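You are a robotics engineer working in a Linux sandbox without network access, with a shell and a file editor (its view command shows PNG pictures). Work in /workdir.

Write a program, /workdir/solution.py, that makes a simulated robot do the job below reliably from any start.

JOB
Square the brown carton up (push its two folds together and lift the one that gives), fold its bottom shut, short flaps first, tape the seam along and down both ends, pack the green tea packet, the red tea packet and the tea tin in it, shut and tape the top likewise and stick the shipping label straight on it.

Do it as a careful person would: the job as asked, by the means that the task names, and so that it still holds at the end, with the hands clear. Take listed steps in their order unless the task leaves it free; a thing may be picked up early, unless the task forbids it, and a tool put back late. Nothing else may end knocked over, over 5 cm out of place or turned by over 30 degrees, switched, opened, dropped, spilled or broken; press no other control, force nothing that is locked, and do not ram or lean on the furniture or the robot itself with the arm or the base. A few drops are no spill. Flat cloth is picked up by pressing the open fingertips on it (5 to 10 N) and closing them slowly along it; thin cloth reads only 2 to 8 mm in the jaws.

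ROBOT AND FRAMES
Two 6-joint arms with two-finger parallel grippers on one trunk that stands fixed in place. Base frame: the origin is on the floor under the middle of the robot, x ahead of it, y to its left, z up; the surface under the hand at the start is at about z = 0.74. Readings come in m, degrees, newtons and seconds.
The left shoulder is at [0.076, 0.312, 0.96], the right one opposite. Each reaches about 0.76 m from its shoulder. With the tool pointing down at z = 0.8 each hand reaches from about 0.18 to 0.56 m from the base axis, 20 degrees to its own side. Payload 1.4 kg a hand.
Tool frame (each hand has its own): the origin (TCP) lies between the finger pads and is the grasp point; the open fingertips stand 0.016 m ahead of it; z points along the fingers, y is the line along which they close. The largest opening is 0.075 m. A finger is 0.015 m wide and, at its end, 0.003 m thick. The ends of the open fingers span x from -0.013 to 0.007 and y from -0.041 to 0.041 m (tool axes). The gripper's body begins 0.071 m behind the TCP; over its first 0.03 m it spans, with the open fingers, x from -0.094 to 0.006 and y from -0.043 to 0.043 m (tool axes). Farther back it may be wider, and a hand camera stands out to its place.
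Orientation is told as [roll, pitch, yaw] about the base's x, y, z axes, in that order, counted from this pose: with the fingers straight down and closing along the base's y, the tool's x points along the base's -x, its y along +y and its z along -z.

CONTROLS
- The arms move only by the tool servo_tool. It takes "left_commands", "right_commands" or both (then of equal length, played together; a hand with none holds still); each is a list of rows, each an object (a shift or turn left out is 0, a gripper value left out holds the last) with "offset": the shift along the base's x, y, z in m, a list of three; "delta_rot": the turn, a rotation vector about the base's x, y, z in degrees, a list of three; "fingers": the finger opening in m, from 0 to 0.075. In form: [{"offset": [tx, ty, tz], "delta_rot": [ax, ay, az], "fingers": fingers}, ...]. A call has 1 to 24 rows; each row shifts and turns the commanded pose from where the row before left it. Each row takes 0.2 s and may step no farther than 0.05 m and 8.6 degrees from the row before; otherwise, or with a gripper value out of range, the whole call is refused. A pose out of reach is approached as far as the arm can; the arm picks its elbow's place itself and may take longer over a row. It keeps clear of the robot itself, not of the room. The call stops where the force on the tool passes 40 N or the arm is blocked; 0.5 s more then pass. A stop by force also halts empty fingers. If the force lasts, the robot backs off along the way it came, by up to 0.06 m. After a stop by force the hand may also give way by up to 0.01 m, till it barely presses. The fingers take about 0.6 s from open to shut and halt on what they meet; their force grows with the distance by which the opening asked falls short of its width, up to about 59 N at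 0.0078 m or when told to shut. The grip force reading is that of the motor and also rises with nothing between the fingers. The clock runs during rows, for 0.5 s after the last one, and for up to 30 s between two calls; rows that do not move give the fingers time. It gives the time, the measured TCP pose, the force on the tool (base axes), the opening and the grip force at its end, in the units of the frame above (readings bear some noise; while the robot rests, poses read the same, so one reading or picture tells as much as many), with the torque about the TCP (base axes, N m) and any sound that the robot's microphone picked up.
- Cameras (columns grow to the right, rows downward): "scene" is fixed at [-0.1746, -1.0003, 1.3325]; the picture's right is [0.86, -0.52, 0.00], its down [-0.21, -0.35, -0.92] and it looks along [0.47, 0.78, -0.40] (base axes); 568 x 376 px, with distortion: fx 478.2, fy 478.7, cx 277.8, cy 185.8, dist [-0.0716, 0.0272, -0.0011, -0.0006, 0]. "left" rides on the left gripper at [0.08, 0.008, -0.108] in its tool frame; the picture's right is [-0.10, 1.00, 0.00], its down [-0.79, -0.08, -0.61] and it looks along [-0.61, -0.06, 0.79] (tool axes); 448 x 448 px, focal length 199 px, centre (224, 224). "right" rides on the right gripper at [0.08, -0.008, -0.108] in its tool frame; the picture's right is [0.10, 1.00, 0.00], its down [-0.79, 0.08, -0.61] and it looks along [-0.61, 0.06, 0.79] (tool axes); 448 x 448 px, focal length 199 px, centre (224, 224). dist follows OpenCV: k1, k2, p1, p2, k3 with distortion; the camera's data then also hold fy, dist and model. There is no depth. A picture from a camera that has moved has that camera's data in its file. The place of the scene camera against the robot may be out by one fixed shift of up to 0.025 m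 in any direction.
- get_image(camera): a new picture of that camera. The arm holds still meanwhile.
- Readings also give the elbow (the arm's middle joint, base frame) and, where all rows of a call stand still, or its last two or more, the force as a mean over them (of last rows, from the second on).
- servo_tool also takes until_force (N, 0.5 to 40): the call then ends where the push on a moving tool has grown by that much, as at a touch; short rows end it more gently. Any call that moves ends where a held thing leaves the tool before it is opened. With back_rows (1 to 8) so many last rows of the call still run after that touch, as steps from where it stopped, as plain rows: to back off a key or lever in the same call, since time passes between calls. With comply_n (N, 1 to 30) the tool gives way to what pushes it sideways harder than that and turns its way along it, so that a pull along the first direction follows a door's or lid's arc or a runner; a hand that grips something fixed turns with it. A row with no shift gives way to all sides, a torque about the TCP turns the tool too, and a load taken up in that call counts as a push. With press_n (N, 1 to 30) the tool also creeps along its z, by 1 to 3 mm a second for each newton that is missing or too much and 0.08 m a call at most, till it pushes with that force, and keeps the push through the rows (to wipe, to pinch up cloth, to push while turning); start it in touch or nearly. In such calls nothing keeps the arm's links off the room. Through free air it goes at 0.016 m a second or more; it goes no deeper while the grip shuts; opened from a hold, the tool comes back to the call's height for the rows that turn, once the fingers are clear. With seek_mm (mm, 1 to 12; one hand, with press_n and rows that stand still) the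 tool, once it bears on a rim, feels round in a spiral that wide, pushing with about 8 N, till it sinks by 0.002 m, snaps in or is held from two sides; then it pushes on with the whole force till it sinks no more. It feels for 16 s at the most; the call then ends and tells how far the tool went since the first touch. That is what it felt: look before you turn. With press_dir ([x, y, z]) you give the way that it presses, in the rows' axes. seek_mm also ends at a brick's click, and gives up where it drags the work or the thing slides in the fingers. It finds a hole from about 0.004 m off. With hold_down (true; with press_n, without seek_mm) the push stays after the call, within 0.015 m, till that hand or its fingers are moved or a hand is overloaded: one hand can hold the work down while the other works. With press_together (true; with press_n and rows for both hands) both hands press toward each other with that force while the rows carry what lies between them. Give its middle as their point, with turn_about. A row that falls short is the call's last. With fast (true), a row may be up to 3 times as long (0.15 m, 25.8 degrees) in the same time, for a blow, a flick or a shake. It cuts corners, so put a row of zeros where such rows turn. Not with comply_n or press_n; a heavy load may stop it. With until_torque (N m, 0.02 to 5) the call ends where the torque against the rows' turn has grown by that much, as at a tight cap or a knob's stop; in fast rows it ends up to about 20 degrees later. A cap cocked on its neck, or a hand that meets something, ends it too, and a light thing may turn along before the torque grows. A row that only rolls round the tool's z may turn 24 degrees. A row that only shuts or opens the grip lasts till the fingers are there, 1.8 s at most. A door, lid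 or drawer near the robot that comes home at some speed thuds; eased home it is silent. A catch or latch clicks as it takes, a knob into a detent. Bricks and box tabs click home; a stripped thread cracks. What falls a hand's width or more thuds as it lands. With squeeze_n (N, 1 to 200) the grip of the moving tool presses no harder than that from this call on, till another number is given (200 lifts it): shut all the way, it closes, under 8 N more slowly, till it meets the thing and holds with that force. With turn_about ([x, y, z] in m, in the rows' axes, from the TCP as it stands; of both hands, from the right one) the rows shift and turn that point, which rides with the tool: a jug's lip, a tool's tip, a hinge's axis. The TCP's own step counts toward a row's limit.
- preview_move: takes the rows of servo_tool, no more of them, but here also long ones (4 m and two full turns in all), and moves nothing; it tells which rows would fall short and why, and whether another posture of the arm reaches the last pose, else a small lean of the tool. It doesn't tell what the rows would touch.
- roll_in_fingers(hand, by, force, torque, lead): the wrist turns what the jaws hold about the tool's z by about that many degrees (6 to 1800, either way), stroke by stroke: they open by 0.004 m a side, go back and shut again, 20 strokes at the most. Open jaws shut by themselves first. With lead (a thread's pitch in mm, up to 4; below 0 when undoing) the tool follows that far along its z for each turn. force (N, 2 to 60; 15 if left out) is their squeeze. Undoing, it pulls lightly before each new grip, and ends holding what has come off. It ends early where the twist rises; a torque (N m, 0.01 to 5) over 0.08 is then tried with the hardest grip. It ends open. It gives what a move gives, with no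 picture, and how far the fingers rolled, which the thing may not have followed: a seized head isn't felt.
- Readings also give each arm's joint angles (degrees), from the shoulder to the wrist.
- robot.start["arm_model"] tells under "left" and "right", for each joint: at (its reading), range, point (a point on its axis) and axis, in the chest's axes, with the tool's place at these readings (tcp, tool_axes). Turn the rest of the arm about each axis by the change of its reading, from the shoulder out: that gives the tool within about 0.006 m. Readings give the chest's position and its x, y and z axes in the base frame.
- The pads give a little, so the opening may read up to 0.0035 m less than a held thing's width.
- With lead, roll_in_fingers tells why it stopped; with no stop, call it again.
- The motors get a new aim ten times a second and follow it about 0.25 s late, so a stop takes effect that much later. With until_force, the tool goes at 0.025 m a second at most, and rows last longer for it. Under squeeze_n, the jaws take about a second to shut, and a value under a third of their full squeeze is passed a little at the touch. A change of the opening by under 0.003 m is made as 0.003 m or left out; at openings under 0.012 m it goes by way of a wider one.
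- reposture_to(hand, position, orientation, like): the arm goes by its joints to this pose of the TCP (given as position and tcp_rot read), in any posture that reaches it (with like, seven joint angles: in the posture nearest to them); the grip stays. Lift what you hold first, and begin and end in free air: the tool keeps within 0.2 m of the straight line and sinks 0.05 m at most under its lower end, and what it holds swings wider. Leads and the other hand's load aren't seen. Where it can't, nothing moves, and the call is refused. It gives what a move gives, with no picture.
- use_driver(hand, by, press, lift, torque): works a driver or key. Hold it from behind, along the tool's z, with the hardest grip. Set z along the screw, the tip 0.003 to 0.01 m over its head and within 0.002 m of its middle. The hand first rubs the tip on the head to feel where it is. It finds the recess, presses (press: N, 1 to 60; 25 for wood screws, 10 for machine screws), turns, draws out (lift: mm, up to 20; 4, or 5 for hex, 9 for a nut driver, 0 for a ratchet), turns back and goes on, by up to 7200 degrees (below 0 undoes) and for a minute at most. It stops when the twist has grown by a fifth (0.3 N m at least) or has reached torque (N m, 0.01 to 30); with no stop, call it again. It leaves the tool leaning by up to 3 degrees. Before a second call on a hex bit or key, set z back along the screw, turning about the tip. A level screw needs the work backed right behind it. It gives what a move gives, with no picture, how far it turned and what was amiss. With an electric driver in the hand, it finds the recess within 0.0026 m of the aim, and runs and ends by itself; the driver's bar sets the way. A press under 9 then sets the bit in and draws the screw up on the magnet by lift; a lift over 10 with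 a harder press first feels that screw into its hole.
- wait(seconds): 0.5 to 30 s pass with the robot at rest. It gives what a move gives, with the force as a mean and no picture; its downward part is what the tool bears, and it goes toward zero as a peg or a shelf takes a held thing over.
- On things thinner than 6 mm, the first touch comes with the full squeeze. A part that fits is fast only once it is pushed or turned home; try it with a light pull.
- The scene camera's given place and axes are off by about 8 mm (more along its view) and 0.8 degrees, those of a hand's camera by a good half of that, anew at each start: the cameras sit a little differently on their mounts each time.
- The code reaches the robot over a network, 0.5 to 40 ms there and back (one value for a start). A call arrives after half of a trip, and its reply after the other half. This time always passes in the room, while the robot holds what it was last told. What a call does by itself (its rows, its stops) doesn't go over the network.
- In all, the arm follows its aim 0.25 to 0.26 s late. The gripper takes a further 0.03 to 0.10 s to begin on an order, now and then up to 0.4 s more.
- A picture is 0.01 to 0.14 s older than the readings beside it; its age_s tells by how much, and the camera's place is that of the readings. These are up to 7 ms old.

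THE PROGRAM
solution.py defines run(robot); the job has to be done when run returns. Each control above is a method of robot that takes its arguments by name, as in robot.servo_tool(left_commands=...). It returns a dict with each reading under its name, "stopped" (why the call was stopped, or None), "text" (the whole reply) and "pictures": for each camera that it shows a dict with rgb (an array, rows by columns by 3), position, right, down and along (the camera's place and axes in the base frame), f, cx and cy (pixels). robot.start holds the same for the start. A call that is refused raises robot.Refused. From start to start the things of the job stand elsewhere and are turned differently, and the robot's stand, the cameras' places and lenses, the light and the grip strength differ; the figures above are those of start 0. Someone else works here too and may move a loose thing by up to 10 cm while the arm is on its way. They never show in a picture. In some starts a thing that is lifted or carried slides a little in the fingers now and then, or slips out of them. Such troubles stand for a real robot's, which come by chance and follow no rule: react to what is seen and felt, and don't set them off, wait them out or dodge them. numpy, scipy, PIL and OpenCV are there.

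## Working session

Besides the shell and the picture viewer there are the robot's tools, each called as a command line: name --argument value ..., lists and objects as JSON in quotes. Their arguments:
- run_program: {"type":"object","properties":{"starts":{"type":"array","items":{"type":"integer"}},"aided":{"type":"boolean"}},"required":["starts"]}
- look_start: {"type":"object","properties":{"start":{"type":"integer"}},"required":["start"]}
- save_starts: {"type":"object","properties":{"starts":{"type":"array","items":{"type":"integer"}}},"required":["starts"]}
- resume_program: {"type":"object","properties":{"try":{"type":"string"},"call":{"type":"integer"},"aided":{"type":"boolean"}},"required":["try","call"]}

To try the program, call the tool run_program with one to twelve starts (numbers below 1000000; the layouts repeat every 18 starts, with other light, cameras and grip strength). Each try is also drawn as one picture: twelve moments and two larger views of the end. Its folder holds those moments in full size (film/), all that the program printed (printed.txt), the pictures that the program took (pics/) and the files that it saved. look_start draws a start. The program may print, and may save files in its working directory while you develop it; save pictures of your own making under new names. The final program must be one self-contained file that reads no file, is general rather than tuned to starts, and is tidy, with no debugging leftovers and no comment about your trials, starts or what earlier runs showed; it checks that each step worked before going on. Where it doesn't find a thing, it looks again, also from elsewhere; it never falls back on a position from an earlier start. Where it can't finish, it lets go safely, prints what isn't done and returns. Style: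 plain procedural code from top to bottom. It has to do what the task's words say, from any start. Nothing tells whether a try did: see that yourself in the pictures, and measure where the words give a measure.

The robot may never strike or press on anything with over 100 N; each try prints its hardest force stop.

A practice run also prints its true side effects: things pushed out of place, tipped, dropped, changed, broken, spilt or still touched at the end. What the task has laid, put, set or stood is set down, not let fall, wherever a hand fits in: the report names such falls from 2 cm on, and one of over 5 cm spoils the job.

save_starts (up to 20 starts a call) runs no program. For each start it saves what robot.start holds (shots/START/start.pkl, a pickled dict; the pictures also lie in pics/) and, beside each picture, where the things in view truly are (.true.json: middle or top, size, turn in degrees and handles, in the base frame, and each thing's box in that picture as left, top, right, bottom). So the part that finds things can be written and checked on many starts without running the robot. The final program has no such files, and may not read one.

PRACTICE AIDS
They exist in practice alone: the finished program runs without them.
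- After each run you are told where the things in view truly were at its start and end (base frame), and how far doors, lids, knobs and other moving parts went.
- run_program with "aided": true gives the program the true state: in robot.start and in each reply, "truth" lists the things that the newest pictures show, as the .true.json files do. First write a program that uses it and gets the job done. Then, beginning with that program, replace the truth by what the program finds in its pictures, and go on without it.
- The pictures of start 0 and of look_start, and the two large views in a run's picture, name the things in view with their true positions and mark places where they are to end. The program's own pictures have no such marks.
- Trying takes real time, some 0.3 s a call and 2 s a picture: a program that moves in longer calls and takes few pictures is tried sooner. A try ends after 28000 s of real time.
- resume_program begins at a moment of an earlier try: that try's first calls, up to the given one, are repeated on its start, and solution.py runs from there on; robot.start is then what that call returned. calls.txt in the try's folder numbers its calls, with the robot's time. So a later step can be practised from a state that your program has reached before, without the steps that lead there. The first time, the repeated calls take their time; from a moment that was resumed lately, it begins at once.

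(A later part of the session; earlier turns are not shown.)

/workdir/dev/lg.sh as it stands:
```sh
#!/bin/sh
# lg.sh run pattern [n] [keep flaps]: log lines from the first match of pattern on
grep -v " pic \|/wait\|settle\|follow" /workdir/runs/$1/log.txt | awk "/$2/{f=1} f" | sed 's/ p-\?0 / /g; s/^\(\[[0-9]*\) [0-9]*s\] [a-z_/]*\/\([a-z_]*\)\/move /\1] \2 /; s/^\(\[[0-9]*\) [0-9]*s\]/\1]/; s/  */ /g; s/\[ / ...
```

```bash
cd /workdir; cat src/1_base.py src/2_things.py
```

```text
"""Sets a flat carton up, tapes its bottom, packs the tea, tapes its top and labels it.

Lengths are in m, angles in degrees, forces in N, places in the base frame. The things are
found by fitting their edges to the pictures, and the same fit calibrates the arms and the
cameras. The carton's own axes are `along` (its length, to the left), `across` (its width,
away from the robot) and up.
"""
import re
from collections import namedtuple
from functools import lru_cache
from types import SimpleNamespace

import cv2
import numpy as np
from scipy.spatial.transform import Rotation

X, Y, Z = EYE = np.eye(3)
TABLE = 0.74
SIDES = {"left": 1, "right": -1}
OTHER = {"left": "right", "right": "left"}
OPEN = 0.075

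S = SimpleNamespace()  # all that is known of the robot and the room

Solid = namedtuple("Solid", "centre axes half colour round", defaults=(None, False))
Aim = namedtuple("Aim", "point axes force opening", defaults=(0 * Z, None))


class Trouble(Exception):
    """A step did not work."""


# ---------------------------------------------------------------- geometry

def unit(vector):
    return vector / np.linalg.norm(vector, axis=-1, keepdims=True)


def turn(vector):
    """The matrices of rotation vectors."""
    vector = np.radians(vector)
    angle = np.linalg.norm(vector, axis=-1)[..., None, None] / np.pi
    skew = np.cross(EYE, vector[..., None, :])
    return EYE + np.sinc(angle) * skew + np.sinc(angle / 2) ** 2 / 2 * skew @ skew


def turn_between(start, end):
    """The rotation vectors that take one set of axes to another."""
    return Rotation.from_matrix(end @ np.swapaxes(start, -1, -2)).as_rotvec(degrees=True)


def apply(axes, vector):
    return (axes @ np.asarray(vector)[..., None])[..., 0]


def swing(first, second, angle):
    """The direction that lies `angle` from `first`, toward `second`."""
    return np.cos(np.radians(angle)) * first + np.sin(np.radians(angle)) * second


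def heading(vector):
    return np.degrees(np.arctan2(vector[..., 1], vector[..., 0]))


def wrap(angle, period=360):
    return (angle + period / 2) % period - period / 2


def pointing(tilt, toward, roll):
    """Tool axes whose fingers lean from straight down toward a heading."""
    return turn(np.multiply.outer(toward, Z)) @ turn(np.multiply.outer(180 - tilt, Y)) @ turn(np.multiply.outer(roll, Z))


def leaning(along, sideways, ahead, twist):
    """Tool axes that point down and close along a direction, then lean toward it, lean ahead and twist."""
    return turn((heading(along) - 90 + twist) * Z) @ turn((180 - ahead) * Y) @ turn(-sideways * X)


def box(low, high, colour=None):
    low, high = np.array(low, float), np.array(high, float)
    return Solid((low + high) / 2, EYE, tuple((high - low) / 2), colour)


def corners(solids):
    signs = np.array([(x, y, z) for x in (-1, 1) for y in (-1, 1) for z in (-1, 1)])
    return np.vstack([s.centre + (signs * s.half) @ s.axes.T for s in solids])


def clearance(balls, solids):
    """How far each ball (x, y, z, radius) is from the nearest solid."""
    least = np.full(balls.shape[:-1], 1.0)
    for s in solids:
        beyond = np.abs((balls[..., :3] - s.centre) @ s.axes) - s.half
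        if s.round:
            beyond[..., 0] = np.linalg.norm(beyond[..., :2] + s.half[0], axis=-1) - s.half[0]
            beyond[..., 1] = -1
        least = np.minimum(least, np.linalg.norm(np.maximum(beyond, 0), axis=-1) + np.minimum(beyond.max(-1), 0))
    return least - balls[..., 3]


def ball_gap(first, second):
    apart = np.linalg.norm(first[..., :, None, :3] - second[..., None, :, :3], axis=-1)
    return (apart - first[..., :, None, 3] - second[..., None, :, 3]).min((-1, -2))


# ---------------------------------------------------------------- the arms

FEET = {"left": np.array([0.06, 0.3, 0.96]), "right": np.array([0.06, -0.3, 0.96])}
SHOULDER, UPPER_ARM, FOREARM, WRIST, HAND, CRANK, ELBOW_BEND = 0.02, 0.264, 0.2523, 0.074, 0.1663, 0.044, 13.77
LOWEST = np.array([-148, -88, 25, -88, 2, -118])
HIGHEST = np.array([173, 118, 175, 88, 178, 118])
STIFFNESS = np.array([300, 330, 200, 20, 13, 9])  # N m per radian
FRICTION_LAG = np.array([0.05, 0.15, 0.15, 0.6, 0.7, 0.7])
FINGERTIP = np.array([-0.002, 0, 0.016])

# The calibration holds for each arm the errors of its joints (6), of its foot's place (3) and
# lean (2) and of its camera's place (3) and turn (3); then those of the scene camera (3 + 3).
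SLOTS = {"left": slice(0, 17), "right": slice(17, 34), "scene": slice(34, 40)}
ARM_DOUBT = [1, 1.2, 1.2, 2.5, 2.5, 2.5] + [0.004] * 3 + [0.4] * 2 + [0.006] * 3 + [0.3] * 3
CALIBRATION_DOUBT = np.array(ARM_DOUBT * 2 + [0.012] * 3 + [0.6] * 3)
NOMINAL = np.zeros(17)


def arm(hand, joints, errors=None):
    """The shoulder, elbow, forearm end and wrist, the TCP and the tool axes at joint readings."""
    errors = S.calibration[SLOTS[hand]] if errors is None else errors
    yaw, lift, elbow, pitch, side, roll = np.moveaxis(joints + errors[:6], -1, 0)[..., None]
    lean = turn([errors[9], errors[10], 0])
    out, left, up = swing(X, Y, yaw) @ lean.T, swing(Y, -X, yaw) @ lean.T, lean[:, 2]
    pitch = lift + elbow + pitch
    points = [FEET[hand] + errors[6:9] + SHOULDER * out]
    for length, angle in ((UPPER_ARM, lift), (FOREARM, lift + elbow - ELBOW_BEND), (WRIST, pitch)):
        points.append(points[-1] + length * swing(up, out, angle))
    x, y, z = swing(out, -up, pitch), swing(swing(up, out, pitch), left, side), swing(-left, swing(up, out, pitch), side)
    x, y = swing(x, y, roll), swing(y, -x, roll)
    return points, points[-1] + HAND * z + CRANK * x, np.stack([x, y, z], -1)


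def solve(hand, tcp, axes, errors=None):
    """The joint readings for tool poses, and the degrees left to the nearest joint limit."""
    errors = S.calibration[SLOTS[hand]] if errors is None else errors
    lean = turn([errors[9], errors[10], 0])
    x, z = axes[..., 0] @ lean, axes[..., 2] @ lean
    wrist = (tcp - FEET[hand] - errors[6:9]) @ lean - HAND * z - CRANK * x
    yaw = heading(wrist)
    out, left = swing(X, Y, yaw[..., None]), swing(Y, -X, yaw[..., None])
    pitch = np.arctan2((z * out).sum(-1), z[..., 2]) % (2 * np.pi)
    reach = (wrist * out).sum(-1) - SHOULDER - WRIST * np.sin(pitch)
    rise = wrist[..., 2] - WRIST * np.cos(pitch)
    stretch = (reach ** 2 + rise ** 2 - UPPER_ARM ** 2 - FOREARM ** 2) / (2 * UPPER_ARM * FOREARM)
    bend = np.arccos(np.clip(stretch, -1, 1))
    lift = np.degrees(np.arctan2(reach, rise) - np.arctan2(FOREARM * np.sin(bend), UPPER_ARM + FOREARM * np.cos(bend)))
    elbow, pitch = np.degrees(bend) + ELBOW_BEND, np.degrees(pitch)
    unrolled = swing(out, -Z, pitch[..., None])
    roll = np.degrees(np.arctan2((np.cross(unrolled, x) * z).sum(-1), (unrolled * x).sum(-1)))
    side = np.degrees(np.arccos(np.clip(-(z * left).sum(-1), -1, 1)))
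    joints = np.stack([yaw, lift, elbow, pitch - lift - elbow, side, roll], -1) - errors[:6]
    spare = np.minimum(joints - LOWEST, HIGHEST - joints).min(-1) - 100 * np.maximum(stretch - 1, 0)
    return joints, spare


def tool_at(hand, joints):
    """The working point and axes: those of the fingertips, or of what the hand carries."""
    _, tcp, axes = arm(hand, joints)
    point, frame = S.tool[hand]
    return tcp + axes @ point, axes @ frame


def joints_for(hand, points, axes):
    point, frame = S.tool[hand]
    return solve(hand, points - axes @ frame.T @ point, axes @ frame.T)


def reading(hand):
    axes = Rotation.from_euler("xyz", S.reply[hand + "_tcp_rot"], degrees=True).as_matrix() * [-1, 1, -1]
    return np.array(S.reply[hand + "_position"]), axes


def read_joints(hand):
    return solve(hand, *reading(hand), NOMINAL)[0]


def where(hand):
    return tool_at(hand, read_joints(hand))


TIP_BALLS = 6  # the first balls of a hand are the ends of its fingers


def hand_balls(opening):
    finger = [(-0.002, 0.002, 0.010, 0.006), (-0.006, 0.003, -0.003, 0.010), (-0.013, 0.005, -0.022, 0.014),
              (-0.004, 0.009, -0.052, 0.015), (-0.035, 0.009, -0.055, 0.015)]
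    balls = [(x, side * (opening / 2 + y), z, radius) for x, y, z, radius in finger for side in (-1, 1)]
    balls += [(x, y, -0.087, 0.02) for x in (-0.075, -0.044, -0.013) for y in (-0.025, 0.025)]
    balls += [(-0.044, 0, z, 0.035) for z in (-0.12, -0.155, -0.19)]
    balls += [(x, 0, -0.115, radius) for x, radius in ((0.015, 0.012), (0.05, 0.012), (0.086, 0.019))]
    return np.array(balls)


def arm_balls(hand, joints, opening=None):
    """Balls that cover the hand, the arm and what the hand carries."""
    points, tcp, axes = arm(hand, joints)
    local = np.vstack([hand_balls(S.opening[hand] if opening is None else opening), S.load[hand]])
    centres = [tcp[..., None, :] + local[:, :3] @ np.swapaxes(axes, -1, -2)]
    radii = list(local[:, 3])
    for start, end, count, radius in zip(points, points[1:], (4, 5, 2), (0.045, 0.042, 0.04)):
        share = np.linspace(0, 1, count + 1)[1:, None]
        centres.append(start[..., None, :] + share * (end - start)[..., None, :])
        radii += [radius] * count
    centres = np.concatenate(centres, -2)
    return np.concatenate([centres, np.broadcast_to(radii, centres.shape[:-1])[..., None]], -1)


# ---------------------------------------------------------------- the things

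# A thing's state begins with its place and its roll, pitch and yaw. The carton's goes on with
# the angle between its walls and with the angles of its flaps (0 is open, 90 is shut).
ROLL, YAW, WALLS = 3, 5, 6
BOTTOM, TOP = np.arange(7, 11), np.arange(11, 15)  # two long flaps, then two short ones
LENGTH, WIDTH, LONG_HINGE, SHORT_HINGE, FLAP, CARD = 0.21, 0.15, 0.0505, 0.047, 0.075, 0.0033
BOARD_TOP = TABLE + 0.008
GUN_HEIGHT = BOARD_TOP + 0.029
ITEMS = ("green tea packet", "red tea packet", "tea tin")
GRIPPED = {"green tea packet": 0.051, "red tea packet": 0.051, "tea tin": 0.049, "tape gun": 0.021, "label": 0}  # the fingers' gap


def disc(x, y, low, high, radius, colour):
    return Solid(np.array([x, y, (low + high) / 2]), EYE, (radius, radius, (high - low) / 2), colour, True)


SHAPES = {
    "green tea packet": [box((-0.0475, -0.026, 0), (0.0475, 0.026, 0.04), "green")],
    "red tea packet": [box((-0.0475, -0.026, 0), (0.0475, 0.026, 0.04), "red")],
    "tea tin": [disc(0, 0, 0, 0.041, 0.025, "yellow")],
    "feeder": [box((-0.023, -0.059, 0), (0.084, 0.059, 0.0735), "black"), box((-0.057, -0.038, 0.0735), (0.057, 0.038, 0.0755), "white")],
    "label": [box((-0.057, -0.038, -0.0005), (0.057, 0.038, 0.0005), "white")],
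    "tea board": [box((-0.165, -0.11, 0), (0.165, 0.11, 0.008), "card")],
    "gun board": [box((-0.165, -0.1, 0), (0.165, 0.1, 0.008), "card")],
    "tape gun": [box((-0.29, 0.0255, -0.019), (-0.166, 0.0465, 0.0155), "red"),  # the handle; the roller is the origin
                 disc(-0.1055, 0.0608, -0.022, 0.0245, 0.0536, "tape"),
                 disc(-0.1055, 0.0608, 0.021, 0.0259, 0.0368, "red"),
                 disc(0, 0, -0.024, 0.025, 0.012, None)],
}
ROBOT_BODY = [box((-0.07, -0.4, 0.76), (0.17, 0.4, 0.83)), box((-0.06, -0.03, 0.83), (0, 0.03, 1.5))]


def carton_plates(state):
    """Each wall followed by its bottom and top flap: front, back, left, right."""
    short, outward = swing(-X, Y, state[WALLS]), swing(Y, X, state[WALLS])
    walls = [(-WIDTH / 2 * short, X, -Y, LENGTH, LONG_HINGE), (WIDTH / 2 * short, X, Y, LENGTH, LONG_HINGE),
             (LENGTH / 2 * X, short, outward, WIDTH, SHORT_HINGE), (-LENGTH / 2 * X, short, -outward, WIDTH, SHORT_HINGE)]
    plates = []
    for (middle, along, out, length, hinge), bottom, top in zip(walls, state[BOTTOM], state[TOP]):
        middle = middle + CARD / 2 * out
        plates.append(Solid(middle, np.array([along, out, Z]).T, (length / 2, CARD / 2, hinge), "card"))
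        for up, angle in ((-Z, bottom), (Z, top)):
            reach = swing(up, -out, angle)
            plates.append(Solid(middle + hinge * up + FLAP / 2 * reach, np.array([along, swing(out, up, angle), reach]).T,
                                (length / 2 - 0.003, CARD / 2, FLAP / 2), "card"))
    return plates


def axes_of(state):
    return turn(state[YAW] * Z) @ turn(state[4] * Y) @ turn(state[ROLL] * X)


def state_of(point, axes):
    return np.r_[point, Rotation.from_matrix(axes).as_euler("xyz", degrees=True)]


def solids_of(name, state=None):
    state = S.things[name] if state is None else state
    axes = axes_of(state)
    shape = carton_plates(state) if name == "carton" else SHAPES[name]
    return [s._replace(centre=state[:3] + axes @ s.centre, axes=axes @ s.axes) for s in shape]


def resting(name, state):
    """The state raised or lowered till the thing stands on the table."""
    state = state.copy()
    state[2] += TABLE - corners(solids_of(name, state))[:, 2].min()
    return state


def all_solids(without=()):
    return [s for name in S.things if name not in without for s in solids_of(name)]


@lru_cache(None)
def rim(half, is_round):
    """Points on the edges of a box or a disc, each with the edge's direction."""
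    if is_round:
        angles = np.linspace(0, 360, int(half[0] * 700), endpoint=False)[:, None]
        return np.vstack([np.hstack([half[0] * swing(X, Y, angles) + up * half[2] * Z, swing(Y, -X, angles)]) for up in (-1, 1)])
    rows = []
    for axis in range(3):
        count = int(half[axis] / 0.005)
        for first, second in ((-1, -1), (-1, 1), (1, -1), (1, 1)):
            rows += [np.r_[np.roll([(2 * k + 1) / count - 1, first, second], axis) * half, EYE[axis]] for k in range(count)]
    return np.array(rows)


def outline(solids):
    rims = [rim(s.half, s.round) for s in solids]
    return (np.vstack([s.centre + r[:, :3] @ s.axes.T for s, r in zip(solids, rims)]),
            np.vstack([r[:, 3:] @ s.axes.T for s, r in zip(solids, rims)]))


def hidden(eye, points, solids):
    """Which points lie behind or in one of the solids."""
    covered = np.zeros(len(points), bool)
    for s in solids:
        start, ray, half = (eye - s.centre) @ s.axes, (points - eye) @ s.axes + 1e-12, np.array(s.half) - 0.0004
        first, second = (-half - start) / ray, (half - start) / ray
        enter, leave = np.minimum(first, second), np.maximum(first, second)
        if s.round:
            square = (ray[:, :2] ** 2).sum(1)
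            nearest = -ray[:, :2] @ start[:2] / square
            chord = np.sqrt(np.maximum(nearest ** 2 - (start[:2] @ start[:2] - half[0] ** 2) / square, 0))
            enter[:, 0], leave[:, 0] = nearest - chord, nearest + chord
        covered |= enter.max(1) < np.minimum(leave.min(1), 1)
    return covered
```

```bash
cd /workdir; sh dev/lg.sh 054_start0 "step 4" 70 1; ls runs/054_start0; cat dev/spy.py
```

```text
[163] ## === step 4 fold the short bottom flaps
[169] ## look carton True 0.57 (527 -95 865) r180 y91.4 w86.9 [0 0 0 0|0 0 0 0] TRUE (533 -94 866) r180 y92.0 w87.0 [0 0 -0 0|nan nan -0 0] cpu1
[170] fold l e=[1 -1 0]/1 F=[-7 2 -3] r e=[-1 1 -2]/1 F=[7 0 2] (534 -94 866) r180 y92.0 w87.0 [0 0 -0 0|1 nan -0 0]
[174] fold l e=[1 -1 7]/1 F=[-6 5 -3] r e=[-2 1 1]/1 F=[2 -2 1] (533 -96 866) r180 y91.9 w86.9 [0 0 2 3|1 nan -0 0]
[175] fold l e=[0 4 2]/1 F=[-5 7 -1] r e=[-1 -4 -4]/1 F=[6 -5 3] (534 -96 866) r180 y92.0 w86.6 [0 0 12 12|1 nan -0 0]
[176] fold l e=[-1 5 -2]/1 F=[-4 7 0] r e=[-2 -3 -4]/1 F=[6 -4 4] (534 -96 866) r180 y92.0 w86.6 [0 0 28 30|1 nan -0 0]
[177] fold l e=[-2 3 -3]/1 F=[-1 5 4] r e=[-1 -3 -4]/1 F=[6 -4 3] (534 -96 866) r180 y92.1 w86.5 [0 0 47 46|1 nan -0 0]
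[178] fold l e=[-2 5 -2]/1 F=[0 5 7] r e=[0 -5 -2]/1 F=[5 -6 4] (534 -95 866) r180 y92.1 w86.6 [-2 -1 64 63|1 nan -0 0]
[179] fold l e=[0 3 -4]/1 F=[0 3 6] r e=[0 -3 1]/1 F=[-1 -4 5] (535 -96 866) r180 y91.9 w87.4 [-2 -2 88 80|0 nan -0 0]
[180] fold l e=[1 -4 -2]/1 F=[0 0 3] r e=[2 1 2]/0 F=[-1 -3 7] (535 -92 866) r180 y92.0 w87.4 [-2 -2 101 98|0 nan -0 0]
[181] fold l e=[-1 -2 -4]/1 F=[5 -4 2] r e=[-1 5 1]/1 F=[1 1 4] (535 -92 866) r180 y92.0 w87.4 [-2 -2 118 114|0 nan -0 0]
[182] fold l e=[-1 1 -3]/0 F=[6 -5 2] r e=[1 2 3]/1 F=[-1 2 4] (535 -92 866) r180 y92.0 w87.4 [-2 -2 132 130|0 nan -0 0]
[183] fold l e=[0 0 -1]/0 F=[4 -5 0] r e=[1 0 0]/1 F=[0 1 4] (535 -92 866) r180 y92.0 w87.4 [-2 -2 132 134|0 nan -0 0]
[184] fold l e=[0 0 -1]/0 F=[5 -4 0] r e=[1 0 -1]/0 F=[-5 1 2] (535 -92 866) r180 y92.0 w87.4 [-2 -2 132 135|0 nan -0 0]
[187] fold l e=[1 -2 4]/1 F=[-1 0 -3] r e=[0 4 2]/1 F=[-8 1 -3] (536 -95 866) r180 y92.0 w87.4 [-1 -1 79 83|0 nan -0 0]
[191] ## look carton True 0.55 (529 -96 865) r180 y91.6 w86.9 [0 0 80 83|0 0 0 0] TRUE (535 -95 866) r180 y92.0 w87.4 [-1 -1 79 83|nan nan -0 0] cpu1
[192] (535 -95 866) r180 y92.0 w87.4 [-1 -1 79 83|nan nan -0 0]
[192] ## === step 5 fold the long bottom flaps
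[198] ## look carton True 0.52 (530 -96 865) r180 y91.1 w87.3 [0 0 88 88|0 0 0 0] TRUE (535 -95 866) r180 y92.0 w87.4 [-1 -1 79 83|0 2 -0 0] cpu1
[199] fold l e=[-1 2 0]/1 F=[-1 0 2] r e=[8 3 15]/3 F=[4 -3 8] (540 -94 869) r182 y92.0 w87.4 [-1 -1 79 83|0 1 -0 0]
[203] fold l e=[4 0 4]/1 F=[-5 3 0] r e=[10 3 11]/3 F=[2 -3 15] (535 -95 866) r180 y92.0 w87.7 [2 0 79 83|0 1 -0 0]
[204] fold l e=[-1 -1 2]/0 F=[-6 1 -1] r e=[9 3 9]/3 F=[3 -4 15] (539 -96 866) r180 y92.0 w88.6 [5 14 79 84|0 4 -0 0]
[205] fold l e=[-6 -2 -1]/2 F=[-10 3 2] r e=[15 2 9]/4 F=[6 0 15] (541 -96 866) r180 y92.0 w89.0 [10 20 79 84|1 5 -0 0]
[206] fold l e=[-17 -4 -1]/4 F=[-17 7 10] r e=[23 1 13]/7 F=[14 3 12] (540 -97 866) r180 y91.5 w89.0 [11 21 79 84|1 5 -0 0]
[207] fold l e=[4 -2 0]/0 F=[1 0 -2] r e=[-4 -1 -7]/1 F=[-7 -1 -2] (533 -94 866) r180 y90.8 w88.5 [1 8 79 83|1 1 -0 0]
[211] ## look carton True 0.51 (526 -96 865) r180 y90.4 w87.7 [4 5 88 88|0 0 0 0] TRUE (533 -94 866) r180 y90.8 w88.5 [1 8 79 83|1 nan -0 0] cpu1
[211] ## PRINT Could not fold the long bottom flaps: a long flap stands up again.
[215] ## look carton True 0.54 (527 -95 865) r180 y90.5 w87.8 [4 6 88 88|0 0 0 0] TRUE (533 -94 866) r180 y90.8 w88.5 [1 8 79 83|1 nan -0 0] cpu1
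[219] ## look carton True 0.54 (527 -95 865) r180 y90.4 w87.9 [4 6 88 88|0 0 0 0] TRUE (533 -94 866) r180 y90.8 w88.5 [1 8 79 83|1 nan -0 0] cpu1
[225] ## look carton True 0.50 (527 -94 865) r180 y90.6 w88.0 [4 6 88 88|0 0 0 0] TRUE (533 -94 866) r180 y90.8 w88.5 [1 8 79 83|nan nan -0 0] cpu1
[226] carry l e=[-7 6 -4]/3 F=[0 1 2] r e=[-6 -2 -9]/2 F=[-1 -1 2] (533 -94 866) r180 y90.8 w88.5 [1 8 79 83|nan nan -0 0]
[230] carry l e=[1 -4 3]/1 F=[-4 8 2] r e=[-1 1 0]/0 F=[5 -6 0] (536 -97 866) r180 y91.2 w88.5 [1 8 79 83|1 nan -0 0]
[231] carry l e=[-2 -2 -2]/1 F=[4 1 -1] r e=[-2 0 -3]/1 F=[3 -2 -2] (428 -97 867) r180 y90.9 w88.9 [1 8 79 83|2 nan -0 0]
[232] carry l e=[-2 -2 1]/1 F=[-3 6 0] r e=[-2 0 0]/0 F=[0 -3 0] (428 -97 867) r180 y90.9 w88.9 [1 8 79 83|1 nan -0 0]
[233] carry l e=[1 0 0]/1 F=[3 -2 -1] r e=[0 1 2]/1 F=[-4 1 0] (427 -97 866) r180 y90.6 w88.9 [1 8 79 83|1 nan -0 0]
[234] carry l e=[6 -2 5]/2 F=[0 0 -3] r e=[1 0 4]/2 F=[-1 1 -2] (427 -97 866) r180 y90.6 w88.9 [1 8 79 83|nan nan -0 0]
[238] ## look carton True 0.51 (421 -97 865) r180 y90.1 w88.5 [4 6 88 88|0 0 0 0] TRUE (427 -97 866) r180 y90.6 w88.9 [1 8 79 83|nan nan -0 0] cpu1
[244] ## look carton True 0.51 (420 -97 865) r180 y90.1 w88.7 [4 6 88 88|0 0 0 0] TRUE (427 -97 866) r180 y90.6 w88.9 [1 8 79 83|nan nan -0 0] cpu1
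[245] fold l e=[-4 3 0]/1 F=[-3 3 -1] r e=[-2 -1 -5]/1 F=[4 0 1] (427 -97 866) r180 y90.6 w88.9 [1 8 79 83|1 1 -0 0]
[249] fold l e=[-1 -2 1]/1 F=[-4 3 -1] r e=[-1 2 3]/1 F=[-1 -1 0] (427 -97 866) r180 y90.6 w88.9 [1 8 79 83|1 1 -0 0]
[250] fold l e=[0 -3 0]/1 F=[-4 4 -2] r e=[-1 5 1]/1 F=[5 -1 1] (427 -97 866) r180 y90.6 w88.9 [1 8 79 83|1 1 -0 0]
[251] fold l e=[-4 -2 0]/1 F=[-3 4 -2] r e=[-2 2 1]/1 F=[0 -1 1] (427 -97 866) r180 y90.6 w88.9 [1 8 79 83|1 1 -0 0]
[252] fold l e=[-3 2 -3]/1 F=[-2 2 -1] r e=[-2 -1 -2]/1 F=[0 0 2] (427 -97 866) r180 y90.6 w88.9 [1 8 79 83|1 1 -0 0]
[253] fold l e=[0 4 -4]/1 F=[-2 2 1] r e=[-2 -5 -4]/1 F=[1 0 1] (427 -97 866) r180 y90.6 w88.9 [1 8 79 83|1 1 -0 0]
[254] fold l e=[-1 8 -5]/2 F=[0 1 2] r e=[-1 -4 -2]/2 F=[-1 -1 2] (427 -97 866) r180 y90.6 w88.9 [1 8 89 84|1 1 -0 0]
[255] fold l e=[1 4 -2]/2 F=[0 1 3] r e=[2 -4 -2]/2 F=[0 -1 3] (428 -97 866) r180 y90.6 w88.9 [1 8 104 103|1 1 -0 0]
[256] fold l e=[2 3 1]/1 F=[-1 -1 3] r e=[3 -3 0]/1 F=[0 0 2] (428 -97 866) r180 y90.6 w88.9 [1 8 116 119|1 1 -0 0]
[257] fold l e=[2 0 1]/0 F=[0 -2 3] r e=[3 -2 1]/1 F=[0 1 3] (428 -97 866) r180 y90.6 w88.9 [1 8 131 134|1 1 -0 0]
[258] fold l e=[2 0 0]/1 F=[0 -1 4] r e=[3 -1 0]/1 F=[-2 0 2] (428 -97 866) r180 y90.6 w88.9 [1 8 131 134|1 1 -0 0]
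[259] fold l e=[2 -1 0]/1 F=[0 -1 2] r e=[1 1 -1]/0 F=[-1 1 2] (428 -97 866) r180 y90.6 w88.9 [1 8 131 134|1 1 -0 0]
[262] fold l e=[-1 -1 2]/1 F=[0 -1 -2] r e=[1 4 0]/1 F=[-3 1 -3] (428 -97 866) r180 y90.6 w88.9 [1 7 79 83|1 1 -0 0]
[266] ## look carton True 0.52 (421 -97 865) r180 y90.1 w88.7 [4 6 79 83|0 0 0 0] TRUE (428 -97 866) r180 y90.6 w88.9 [1 7 79 83|1 1 -0 0] cpu1
[272] ## look carton True 0.54 (422 -96 865) r180 y90.0 w88.1 [4 6 88 88|0 0 0 0] TRUE (428 -97 866) r180 y90.6 w88.9 [1 7 79 83|1 nan -0 0] cpu1
[273] fold l e=[-4 3 1]/1 F=[0 0 1] r e=[0 2 -4]/0 F=[6 -2 3] (427 -97 866) r180 y90.6 w88.9 [1 9 79 83|1 nan -0 0]
[276] fold l e=[1 -1 0]/1 F=[-5 4 0] r e=[-1 0 1]/0 F=[7 0 1] (423 -98 866) r180 y88.9 w89.9 [4 12 79 83|1 nan -0 0]
[277] fold l e=[-3 0 0]/1 F=[-7 4 0] r e=[5 0 1]/1 F=[7 -1 1] (424 -98 866) r180 y89.2 w89.4 [11 17 79 83|1 nan -0 0]
[278] fold l e=[-10 -2 -2]/3 F=[-12 5 3] r e=[13 -1 6]/4 F=[11 0 2] (427 -99 866) r180 y88.7 w89.3 [12 19 79 83|-1 nan -0 0]
[279] fold l e=[-16 -2 0]/4 F=[-16 7 11] r e=[24 -2 12]/7 F=[15 1 5] (431 -100 866) r180 y87.6 w89.3 [13 20 80 83|-2 nan -0 0]
[280] fold l e=[4 3 -1]/2 F=[1 1 -2] r e=[-2 2 -1]/1 F=[-6 -2 -2] (427 -94 866) r180 y86.6 w89.1 [2 8 79 83|0 nan -0 0]
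[284] ## look carton True 0.53 (423 -94 865) r180 y85.9 w88.4 [2 9 88 88|0 0 0 0] TRUE (427 -94 866) r180 y86.6 w89.1 [2 8 79 83|0 nan -0 0] cpu2
[284] ## PRINT Could not fold the long bottom flaps: a long flap stands up again.
[288] ## look carton True 0.54 (422 -94 865) r180 y86.0 w88.1 [4 6 88 88|0 0 0 0] TRUE (427 -94 866) r180 y86.6 w89.1 [2 8 79 83|0 nan -0 0] cpu1
[292] ## look carton True 0.56 (422 -94 865) r180 y86.0 w88.1 [4 6 88 88|0 0 0 0] TRUE (427 -94 866) r180 y86.6 w89.1 [2 8 79 83|0 nan -0 0] cpu1
[298] ## look carton True 0.53 (421 -95 865) r180 y86.0 w89.0 [4 6 88 88|0 0 0 0] TRUE (427 -93 866) r180 y86.6 w89.1 [2 8 79 83|nan nan -0 0] cpu1
[299] fold l e=[-2 3 4]/1 F=[0 0 2] r e=[-2 0 -6]/1 F=[3 -1 1] (427 -94 866) r180 y86.6 w89.1 [2 8 79 83|0 0 -0 0]
[303] fold l e=[0 -4 1]/1 F=[-5 3 -2] r e=[-2 4 3]/1 F=[1 1 1] (427 -94 866) r180 y86.6 w89.1 [2 8 79 83|0 0 -0 0]
[304] fold l e=[-1 -5 1]/2 F=[-4 3 -2] r e=[-2 3 1]/1 F=[-3 -1 -2] (427 -94 866) r180 y86.6 w89.1 [2 8 79 83|0 0 -0 0]
[305] fold l e=[-2 -2 -2]/1 F=[-2 1 0] r e=[-1 1 -3]/1 F=[-4 0 -1] (427 -94 866) r180 y86.6 w89.1 [2 8 79 83|0 0 -0 0]
[306] fold l e=[-4 0 -4]/1 F=[-4 4 -1] r e=[-3 0 -1]/1 F=[1 -1 1] (427 -94 866) r180 y86.6 w89.1 [2 8 79 83|0 0 -0 0]
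[307] fold l e=[-2 4 -2]/2 F=[-3 3 0] r e=[-2 -4 -3]/1 F=[0 0 2] (427 -94 866) r180 y86.6 w89.1 [2 8 79 83|0 0 -0 0]
calls.txt
film
film.png
log.txt
look_104.pkl
look_138.pkl
look_143.pkl
look_149.pkl
look_162.pkl
look_169.pkl
look_191.pkl
look_198.pkl
look_211.pkl
look_215.pkl
look_219.pkl
look_225.pkl
look_238.pkl
look_244.pkl
look_266.pkl
look_272.pkl
look_284.pkl
look_288.pkl
look_292.pkl
look_298.pkl
look_320.pkl
look_326.pkl
look_339.pkl
look_48.pkl
look_54.pkl
look_65.pkl
look_71.pkl
look_97.pkl
notes.txt
pics
printed.txt
solution.py
state_163.1_98_2.pkl
state_273.3_139_3.pkl
state_302.1_163_4.pkl
state_396.1_192_5.pkl
state_98.6_44_1.pkl
"""dev wrapper: logs calls and truth"""
import sys,pickle,time,json,glob,os,traceback,numpy as np; sys.path.insert(0,'/workdir/dev')
import main as M
from main import *
np.set_printoptions(precision=4,suppress=True,linewidth=220)
def body_points(th):
    t=np.radians(th); d=0.15*np.array([-np.cos(t),np.sin(t),0]); A=np.array([.105,0,0]); B=-A; U=np.array([0,0,1.])
    mids=dict(front=0*A,right=B+d/2,back=d,left=A+d/2); out={}
    nrm=dict(front=-Y,back=Y,right=np.array([-np.sin(t),-np.cos(t),0]),left=np.array([np.sin(t),np.cos(t),0]))
    for k,m in mids.items():
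        out[(k+' wall' if k!='front' else 'brown carton','centre')]=m+0.0017*nrm[k]
        hz=0.0505 if k in('front','back') else 0.047
        out[(k+' top flap','pivot')]=m+0.0017*nrm[k]+hz*U; out[(k+' bottom flap','pivot')]=m+0.0017*nrm[k]-hz*U
    out[('right wall','pivot')]=B; out[('back wall','pivot')]=B+d; out[('left wall','pivot')]=A+d
    return out
def true_carton(T):
    try:
        th=T['left wall']['now'] if 'left wall' in T else T['right wall']['now'] if 'right wall' in T else 180-T['back wall']['now']
        B=body_points(th); ks=[k for k in B if k[0] in T]
        P=np.array([B[k] for k in ks]); Q=np.array([T[k[0]][k[1]] for k in ks])
        R=Rotation.align_vectors(Q-Q.mean(0),P-P.mean(0))[0].as_matrix(); o=Q.mean(0)-R@P.mean(0)
        c=o+R@(B[('back wall','centre')]-[0,0.0017,0])/2
        fl=[T.get(f'{w} {e} flap',{}).get('now',np.nan) for e in ('bottom','top') for w in ('front','back','left','right')]
        return np.r_[c,Rotation.from_matrix(R).as_euler('xyz',degrees=True),th,fl]
    except Exception as e: return None
def fmt(s):
    if s is None: return '?'
    o='(%.0f %.0f %.0f) r%.0f p%.0f y%.1f'%(*(np.array(s[:3])*1000),s[3]%360 if s[3]%360<350 else s[3]%360-360,s[4],s[5])
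    if len(s)>6: o+=' w%.1f ['%s[6]+' '.join('%.0f'%x for x in s[7:11])+'|'+' '.join('%.0f'%x for x in s[11:])+']'
    return o
NAMES={'tape gun':'red tape gun','label':'shipping label','feeder':'shipping label'}
class Spy:
    def __init__(s,robot):
        s.r=robot; s.start=robot.start; s.Refused=robot.Refused; s.truth={}; s.packets=[]; s.all={}; s.n=0; s.t=robot.start.get('t',0)
        s.f=open('notes.txt','w',buffering=1); s.g=open('log.txt','w',buffering=1); s.take(robot.start)
    def take(s,r):
        if r.get('truth'):
            s.truth={t['name'].replace('brown carton ',''):t for t in r['truth']}; s.all.update(s.truth); s.packets=[t for t in r['truth'] if t['name']=='tea packet']
        if 't' in r: s.t=r['t']
        return r
    def note(s,*a): print(f'[{s.n} {s.t:.0f}s]',*a,file=s.f); print(f'[{s.n} {s.t:.0f}s] ##',*a,file=s.g)
    def true(s,name):
        if name=='carton': return fmt(true_carton(s.truth))
        t=s.truth.get(NAMES.get(name,name))
        if 'packet' in name and s.packets: t=min(s.packets,key=lambda t:np.linalg.norm(np.array(t['centre'])-S.things[name][:3]))
        if not t: return '?'
        return '(%.0f %.0f %.0f) y%s t%s'%(*(np.array(t['centre'])*1000),t.get('yaw'),t.get('tilt'))+(' h%s'%(np.array(t['handles'][0])*1000).round() if t.get('handles') else '')
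    def __getattr__(s,k):
        def call(**kw):
            r=s.take(getattr(s.r,k)(**kw)); s.n+=1
            if r.get('stopped') and 'until_force' not in kw: s.note('  STOP',r['stopped'][:110])
            if r.get('heard'): s.note('  HEARD',str(r['heard'])[:80])
            try:
                if k!='get_image':
                    old=S.reply; S.reply=r; fr=[f.name for f in traceback.extract_stack() if f.filename.endswith('main.py')]
                    o=[]
                    for h in SIDES:
                        if h+'_commands' in kw:
                            p,R=where(h); o.append('%s e=%s/%.0f F=%s g%.0f'%(h[0],((p-S.aim[h].point)*1000).round().astype(int),np.linalg.norm(turn_between(R,S.aim[h].axes)),np.round(r[h+'_contact_force']).astype(int),r[h+'_finger_gap']*1000))
                    S.reply=old
                    print(f'[{s.n} {s.t:.0f}s]','/'.join(x for x in fr if x not in ('do','play','send','run'))[-34:],*o,s.true('carton'),*[s.true(n) for n in S.carried.values()],file=s.g)
                else: print(f'[{s.n}] pic',kw['camera'],file=s.g)
            except Exception as e: print('log?',repr(e),file=s.g)
            return r
        return call
    def save(s,k):
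        D={a:b for a,b in vars(S).items() if a not in('robot','reply')}
        pickle.dump(dict(S=D,k=k,n=s.n,all=s.all,p=np.r_[S.reply['left_position'],S.reply['right_position']]),open(f'state_{s.t:.1f}_{s.n}_{k}.pkl','wb'))
def wrap_fn(name,after):
    f=getattr(M,name)
    def g(*a,**k):
        t=time.process_time(); r=f(*a,**k); after(r,time.process_time()-t,*a,**k); return r
    setattr(M,name,g)
def slim(v): return SimpleNamespace(**{k:x for k,x in vars(v).items() if k not in('shade','maps','free','lens')},lens={k:x for k,x in v.lens.items() if k!='rgb'})
def instrument(spy):
    f=M.measure
    def keep(views,*a,**k):
        pickle.dump(dict(S={a:b for a,b in vars(S).items() if a not in('robot','reply')},views=[slim(v) for v in views],a=a,k=k,truth=spy.truth),open(f'look_{spy.n}.pkl','wb'))
        return f(views,*a,**k)
    M.measure=keep
    wrap_fn('measure',lambda r,dt,views,name,*a,**k: spy.note('  look',name,r,'%.2f'%S.found if hasattr(S,'found') else '',fmt(S.things[name]),'TRUE',spy.true(name),'cpu%.0f'%dt))
    wrap_fn('adapt',lambda r,dt,*a,**k: spy.note('  adapt %.1f'%r[0],'cpu%.0f'%dt) if r[0]>6 and 'turn_hands' in [f.name for f in traceback.extract_stack()] else None)
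    wrap_fn('measure_grip',lambda r,dt,views,hand: spy.note('  grip',S.carried[hand],(S.tool[hand][0]*1000).round(),fmt(S.things[S.carried[hand]]),'TRUE',spy.true(S.carried[hand])))
    wrap_fn('fit',lambda r,dt,views,doubts,*a,**k: setattr(S,'found',min(r[0][n] for n in doubts if doubts[n][0]>0.005)) if any(d[0]>0.005 for d in doubts.values()) else None)
def go(robot,first=None,last=99):
    spy=Spy(robot); k0=0
    if spy.t>0:
        p=np.r_[robot.start['left_position'],robot.start['right_position']]; best=(9,None,None)
        for f in sorted(glob.glob('/workdir/runs/*/state_*.pkl')):
            if abs(float(os.path.basename(f).split('_')[1])-spy.t)<3:
                D=pickle.load(open(f,'rb')); e=np.abs(D['p']-p).max()
                if e<=best[0]: best=(e,f,D)
        assert best[0]<0.004,best[:2]
        D=best[2]; begin(spy); vars(S).update(D['S']); S.robot,S.reply=spy,robot.start; k0=D['k']; spy.n=D['n']; spy.all={**D['all'],**spy.all}; spy.note('resumed',best[1])
    else: begin(spy)
    instrument(spy)
    M.print=lambda *a:(spy.note('PRINT',*a),print(*a))
    for k,(name,step) in enumerate(STEPS):
        if k<(k0 if first is None else first) or k>last: continue
        spy.note('=== step',k,name)
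        try: ok=do(name,step)
        except Exception: spy.note(traceback.format_exc()); raise
        if not ok: spy.note('FAILED'); break
        S.reply=spy.wait(seconds=0.5); spy.save(k+1)
    spy.get_image(camera='scene'); spy.note('end',spy.true('carton'))
```

```bash
cd /workdir; cat src/5_survey.py src/9_run.py
```

```text
# ---------------------------------------------------------------- the first look round

def begin(robot):
    S.robot, S.reply, S.heard, S.mount = robot, robot.start, "", {}
    S.calibration, S.things, S.carried, S.gun_shift = np.zeros(40), {}, {}, np.zeros(6)
    S.far, S.unknown = 0.56, [box((0.17, -2, 0), (2, 2, TABLE + 0.13))]
    S.tool = {hand: (FINGERTIP, EYE) for hand in SIDES}
    S.load = {hand: np.zeros((0, 4)) for hand in SIDES}
    S.opening, S.push = dict.fromkeys(SIDES, OPEN), dict.fromkeys(SIDES, 0 * Z)
    S.sent, S.joints, S.bias, S.trend, S.aim = {}, {}, {}, {}, {}
    for hand in SIDES:
        resume_from_reading(hand)
        make_view(hand, robot.start["pictures"][hand])


# For each hand: the y of the spot to look at, and the joint angles to look from.
TOUR = {"right": [(-0.55, (-35, -15, 95, 65, 90, 0)), (-0.5, (5, 0, 90, 70, 60, 60)), (-0.3, (-20, -10, 100, 60, 110, -50)),
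                  (-0.2, (30, 10, 80, 70, 70, 90)), (-0.1, (15, -15, 100, 55, 100, 0)), (-0.1, (40, 15, 85, 65, 80, -80))],
        "left": [(0.1, (0, -10, 95, 65, 70, 0)), (0.0, (-35, 10, 85, 65, 100, 80)), (0.0, (-15, 15, 80, 70, 70, -70)),
                 (-0.15, (-60, 0, 95, 55, 115, -20)), (-0.2, (-45, 25, 70, 60, 90, 40))]}


def tour():
    views = [snap(hand) for hand in SIDES]
    for hand, stops in TOUR.items():
        park(OTHER[hand])
        for y, near in stops:
            views.append(glance(hand, np.array([0.44, y, TABLE]), 0.42, np.array(near)))
            if len(views) == 3:
                views.append(snap("scene"))
    park("left")
    return views + [snap("scene")]


def doubt_of(name, place, twist):
    """How far off a thing that stands on the table may be."""
    doubt = np.zeros(len(S.things[name]))
    doubt[[0, 1, YAW]] = place, place, twist * (name != "tea tin")
    return doubt


def discover(name, views):
    """Looks for a thing all over the table. Gives how well the pictures bear it out."""
    if name == "carton":
        S.things[name] = np.r_[0.47, -0.2, TABLE + 0.006, 90, 0, 90, 2, np.zeros(8)]
    else:
        S.things[name] = np.array([0.47, -0.2, GUN_HEIGHT if name == "tape gun" else BOARD_TOP, 0, 0, 0])
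    search(views, name, np.array([0.3, 0.55]), {"tea tin": 0, "tape gun": 180, "feeder": 180}.get(name, 90))
    return search(views, name, 0.012, 6) / len(views)


def recognise(views):
    """Finds the things in the pictures and calibrates the arms and the cameras by them."""
    S.calibration, S.information, S.things = np.zeros(40), np.diag(CALIBRATION_DOUBT ** -2), {}
    for view in views:
        place_camera(view)
    for hand in SIDES:
        calibrate_mount(hand, [view for view in views if view.camera == hand])
    unlearned = S.calibration.copy(), S.information.copy()
    for name in ("carton", "feeder") + ITEMS:
        if discover(name, [view for view in views if view.camera == "scene"]) < 0.8:
            del S.things[name]
    for slack in (0.015, 0):
        for view in views:
            align(view, slack)
        S.calibration, S.information = unlearned
        found, _ = fit(views, {name: doubt_of(name, 0.05, 10) for name in S.things}, (6, 5, 4, 3, 3, 2), learn=True)
        if slack:
            for name in ("carton", "feeder", "tape gun") + ITEMS:
                discover(name, views)
            for board, name, offset in (("tea board", "feeder", [-0.07, 0, 0]), ("gun board", "tape gun", [-0.14, 0.048, 0])):
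                state = S.things[name]
                S.things[board] = np.r_[(state[:3] + axes_of(state) @ offset)[:2], TABLE, state[3:]]
                search(views, board, 0.045, 12)
    return found


def lay_out():
    """Notes the free stretch of the table between the two boards, and the place to work at."""
    tea, gun = corners(solids_of("tea board")), corners(solids_of("gun board"))
    S.near, S.far = min(tea[:, 0].min(), gun[:, 0].min()), max(tea[:, 0].max(), gun[:, 0].max()) + 0.015
    S.right_end, S.left_end = gun[:, 1].max(), tea[:, 1].min()
    S.unknown = [box((S.near - 0.02, tea[:, 1].max() + 0.045, 0), (2, 2, TABLE + 0.065))]
    S.spot = np.array([max(min(0.42, S.far - 0.2), S.near + 0.075), S.left_end - 0.145, 0])
    S.packing_spot = np.minimum(S.spot, [1, max(-0.25 + 0.65 * (S.spot[0] - 0.42), S.left_end - 0.24), 0])


def survey():
    found = recognise(tour())
    if min(found.values()) < 0.3:
        S.calibration, S.things = np.zeros(40), {}
        raise Trouble(f"the {min(found, key=found.get)} was not found")
    lay_out()


# ---------------------------------------------------------------- looking again

def best_state(views, name, states, parts):
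    """The state at which the pictures bear these parts of a thing out best."""
    others, scores = all_solids([name]) + ROBOT_BODY, []
    for state in states:
        solids = solids_of(name, state)
        blockers = others + [solid for k, solid in enumerate(solids) if k not in parts]
        scores.append(sum(evidence(view, features(view, [solids[k] for k in parts], blockers), state[:3], np.zeros((1, 6)), 3)[0]
                          for view in views))
    return states[int(np.argmax(scores))].copy()


def locate(views, name):
    """Finds a thing where it was thought to be, or farther off if it fits clearly better there."""
    before = S.things[name].copy()
    search(views, name, 0.13, 45 * (name != "tea tin"))
    far_score, far_state = search(views, name, 0.01, 4 * (name != "tea tin")), S.things[name]
    S.things[name] = before
    if search(views, name, 0.015, 5 * (name != "tea tin")) < far_score - 0.15:
        S.things[name] = far_state


def measure(views, name, guesses, flaps):
    """Fits a thing to the pictures, the carton with some of its flaps. Tells whether it is well seen."""
    doubt, tried = doubt_of(name, 0.01, 3), []
    for guess in guesses:
        S.things[name] = guess.copy()
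        tried.append((search(views, name, np.array([0.05, 0.09]), 15), S.things[name]))
    if tried:
        S.things[name] = max(tried, key=lambda pair: pair[0])[1]
    locate(views, name)
    for flap in flaps:
        states = np.repeat([S.things[name]], 30, 0)
        states[:, flap] = np.linspace(-45, 100, 30)
        S.things[name] = best_state(views, name, states, [3 * ((flap - BOTTOM[0]) % 4) + 1 + (flap >= TOP[0])])
        doubt[flap] = 5
    doubt[2] = 0.002
    if name == "carton":
        doubt[WALLS] = 3
    found, unsure = fit(views, landmarks() | {name: doubt})
    if name == "carton":
        S.things[name] = resting(name, S.things[name])
    return found[name] > 0.3 and unsure[name][:2].max() < 0.002


def landmarks():
    return {name: doubt_of(name, 0.0007, 0.3) for name in S.things if name not in S.carried.values()}


def measure_grip(views, hand):
    """Fits a carried thing to the pictures, and notes how it lies in the fingers."""
    name = S.carried[hand]
    state, (_, tcp, tool) = S.things[name], arm(hand, read_joints(hand))
    shown = [(view, features(view, solids_of(name), all_solids([name]))) for view in views]
    spread = np.array([0.005, 0.002, 0.005, 2, 6, 2]) * np.kron(np.eye(2), tool)

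    def score(moves, blur):
        unlikely = (np.linalg.solve(spread, moves.T) ** 2).sum(0)
        return sum(evidence(view, feature, tcp, moves, blur) for view, feature in shown) - 0.01 * unlikely

    slip = anneal(score, np.random.default_rng(0).normal(size=(1500, 6)) @ spread.T, np.array([0.001] * 3 + [0.5] * 3))[0]
    S.things[name] = state_of(tcp + slip[:3] + turn(slip[3:]) @ (state[:3] - tcp), turn(slip[3:]) @ axes_of(state))
    found, _ = fit(views, landmarks() | {name: np.array([0.004] * 3 + [1.5] * 3)})
    if found[name] > 0.3:
        use(hand, (S.things[name][:3] - tcp) @ tool, tool.T @ axes_of(S.things[name]))
    S.things[name] = state_of(*where(hand))


def look(name, guesses=(), flaps=()):
    """Finds a thing again, if need be from elsewhere. Tells whether it and the hands stayed put."""
    before = S.things[name].copy()
    wait(0.5)
    views = [snap(camera) for camera in ("scene", *SIDES)]
    if measure(views, name, guesses, flaps):
        for hand in S.carried:
            if S.carried[hand] != "label":
                measure_grip(views, hand)
        return np.linalg.norm(S.things[name][:2] - before[:2]) < 0.015 and abs(S.things[name][YAW] - before[YAW]) < 8
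    for hand in ("right", "left"):
        if hand not in S.carried:
            S.things[name] = before.copy()
            views.append(glance(hand, corners(solids_of(name)).mean(0), 0.35))
            if measure(views, name, guesses, flaps):
                return False
    S.things[name] = before
    raise Trouble(f"the {name} was not found")


def approach(plan, leeway, name="carton", tools=None):
    """Takes the hands to the first moment of a plan, and plans anew by a last look from there."""
    for _ in range(4):
        moments = plan()
        turn_hands(moments, leeway, tools, [name] if name in GRIPPED else [])
        travel(moments[0])
        if look(name):
            return plan()
    raise Trouble(f"the {name} does not stay where it is")
# ---------------------------------------------------------------- the job

STEPS = [("find the things", survey),
         ("push the carton's folds together", open_a_little),
         ("square the carton up", square_up),
         ("turn its bottom up", lambda: turn_over(180, S.spot, 90)),
         ("fold the short bottom flaps", fold_short_flaps),
         ("fold the long bottom flaps", fold_long_flaps),
         ("tape the bottom", tape_seam),
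         ("put the tape gun down", return_gun),
         ("make the bottom hold", check_seam),
         ("turn the carton upright", lambda: turn_over(360, S.packing_spot, PACKING_YAW)),
         *[(f"pack the {name}", lambda name=name: pack(name)) for name in ITEMS],
         ("fold the short top flaps", fold_short_flaps),
         ("fold the long top flaps", fold_long_flaps),
         ("tape the top", tape_seam),
         ("put the tape gun down", return_gun),
         ("lay the tape gun as it was", lay_gun_as_it_was),
         ("make the top hold", check_seam),
         ("stick the label on", stick_label),
         ("draw the hands back", lambda: [park(hand) for hand in SIDES])]


def do(name, step):
    """Tries a step up to three times. Tells whether it worked."""
    for S.attempt in range(3):
        try:
            step()
            return True
        except (Trouble, S.robot.Refused) as trouble:
            print(f"Could not {name}: {trouble}.")
            back_off()
    return False


def run(robot):
    begin(robot)
    for k, (name, step) in enumerate(STEPS):
        if not do(name, step):
            print("Not done:", "; ".join(name for name, _ in STEPS[k:]))
            break
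```

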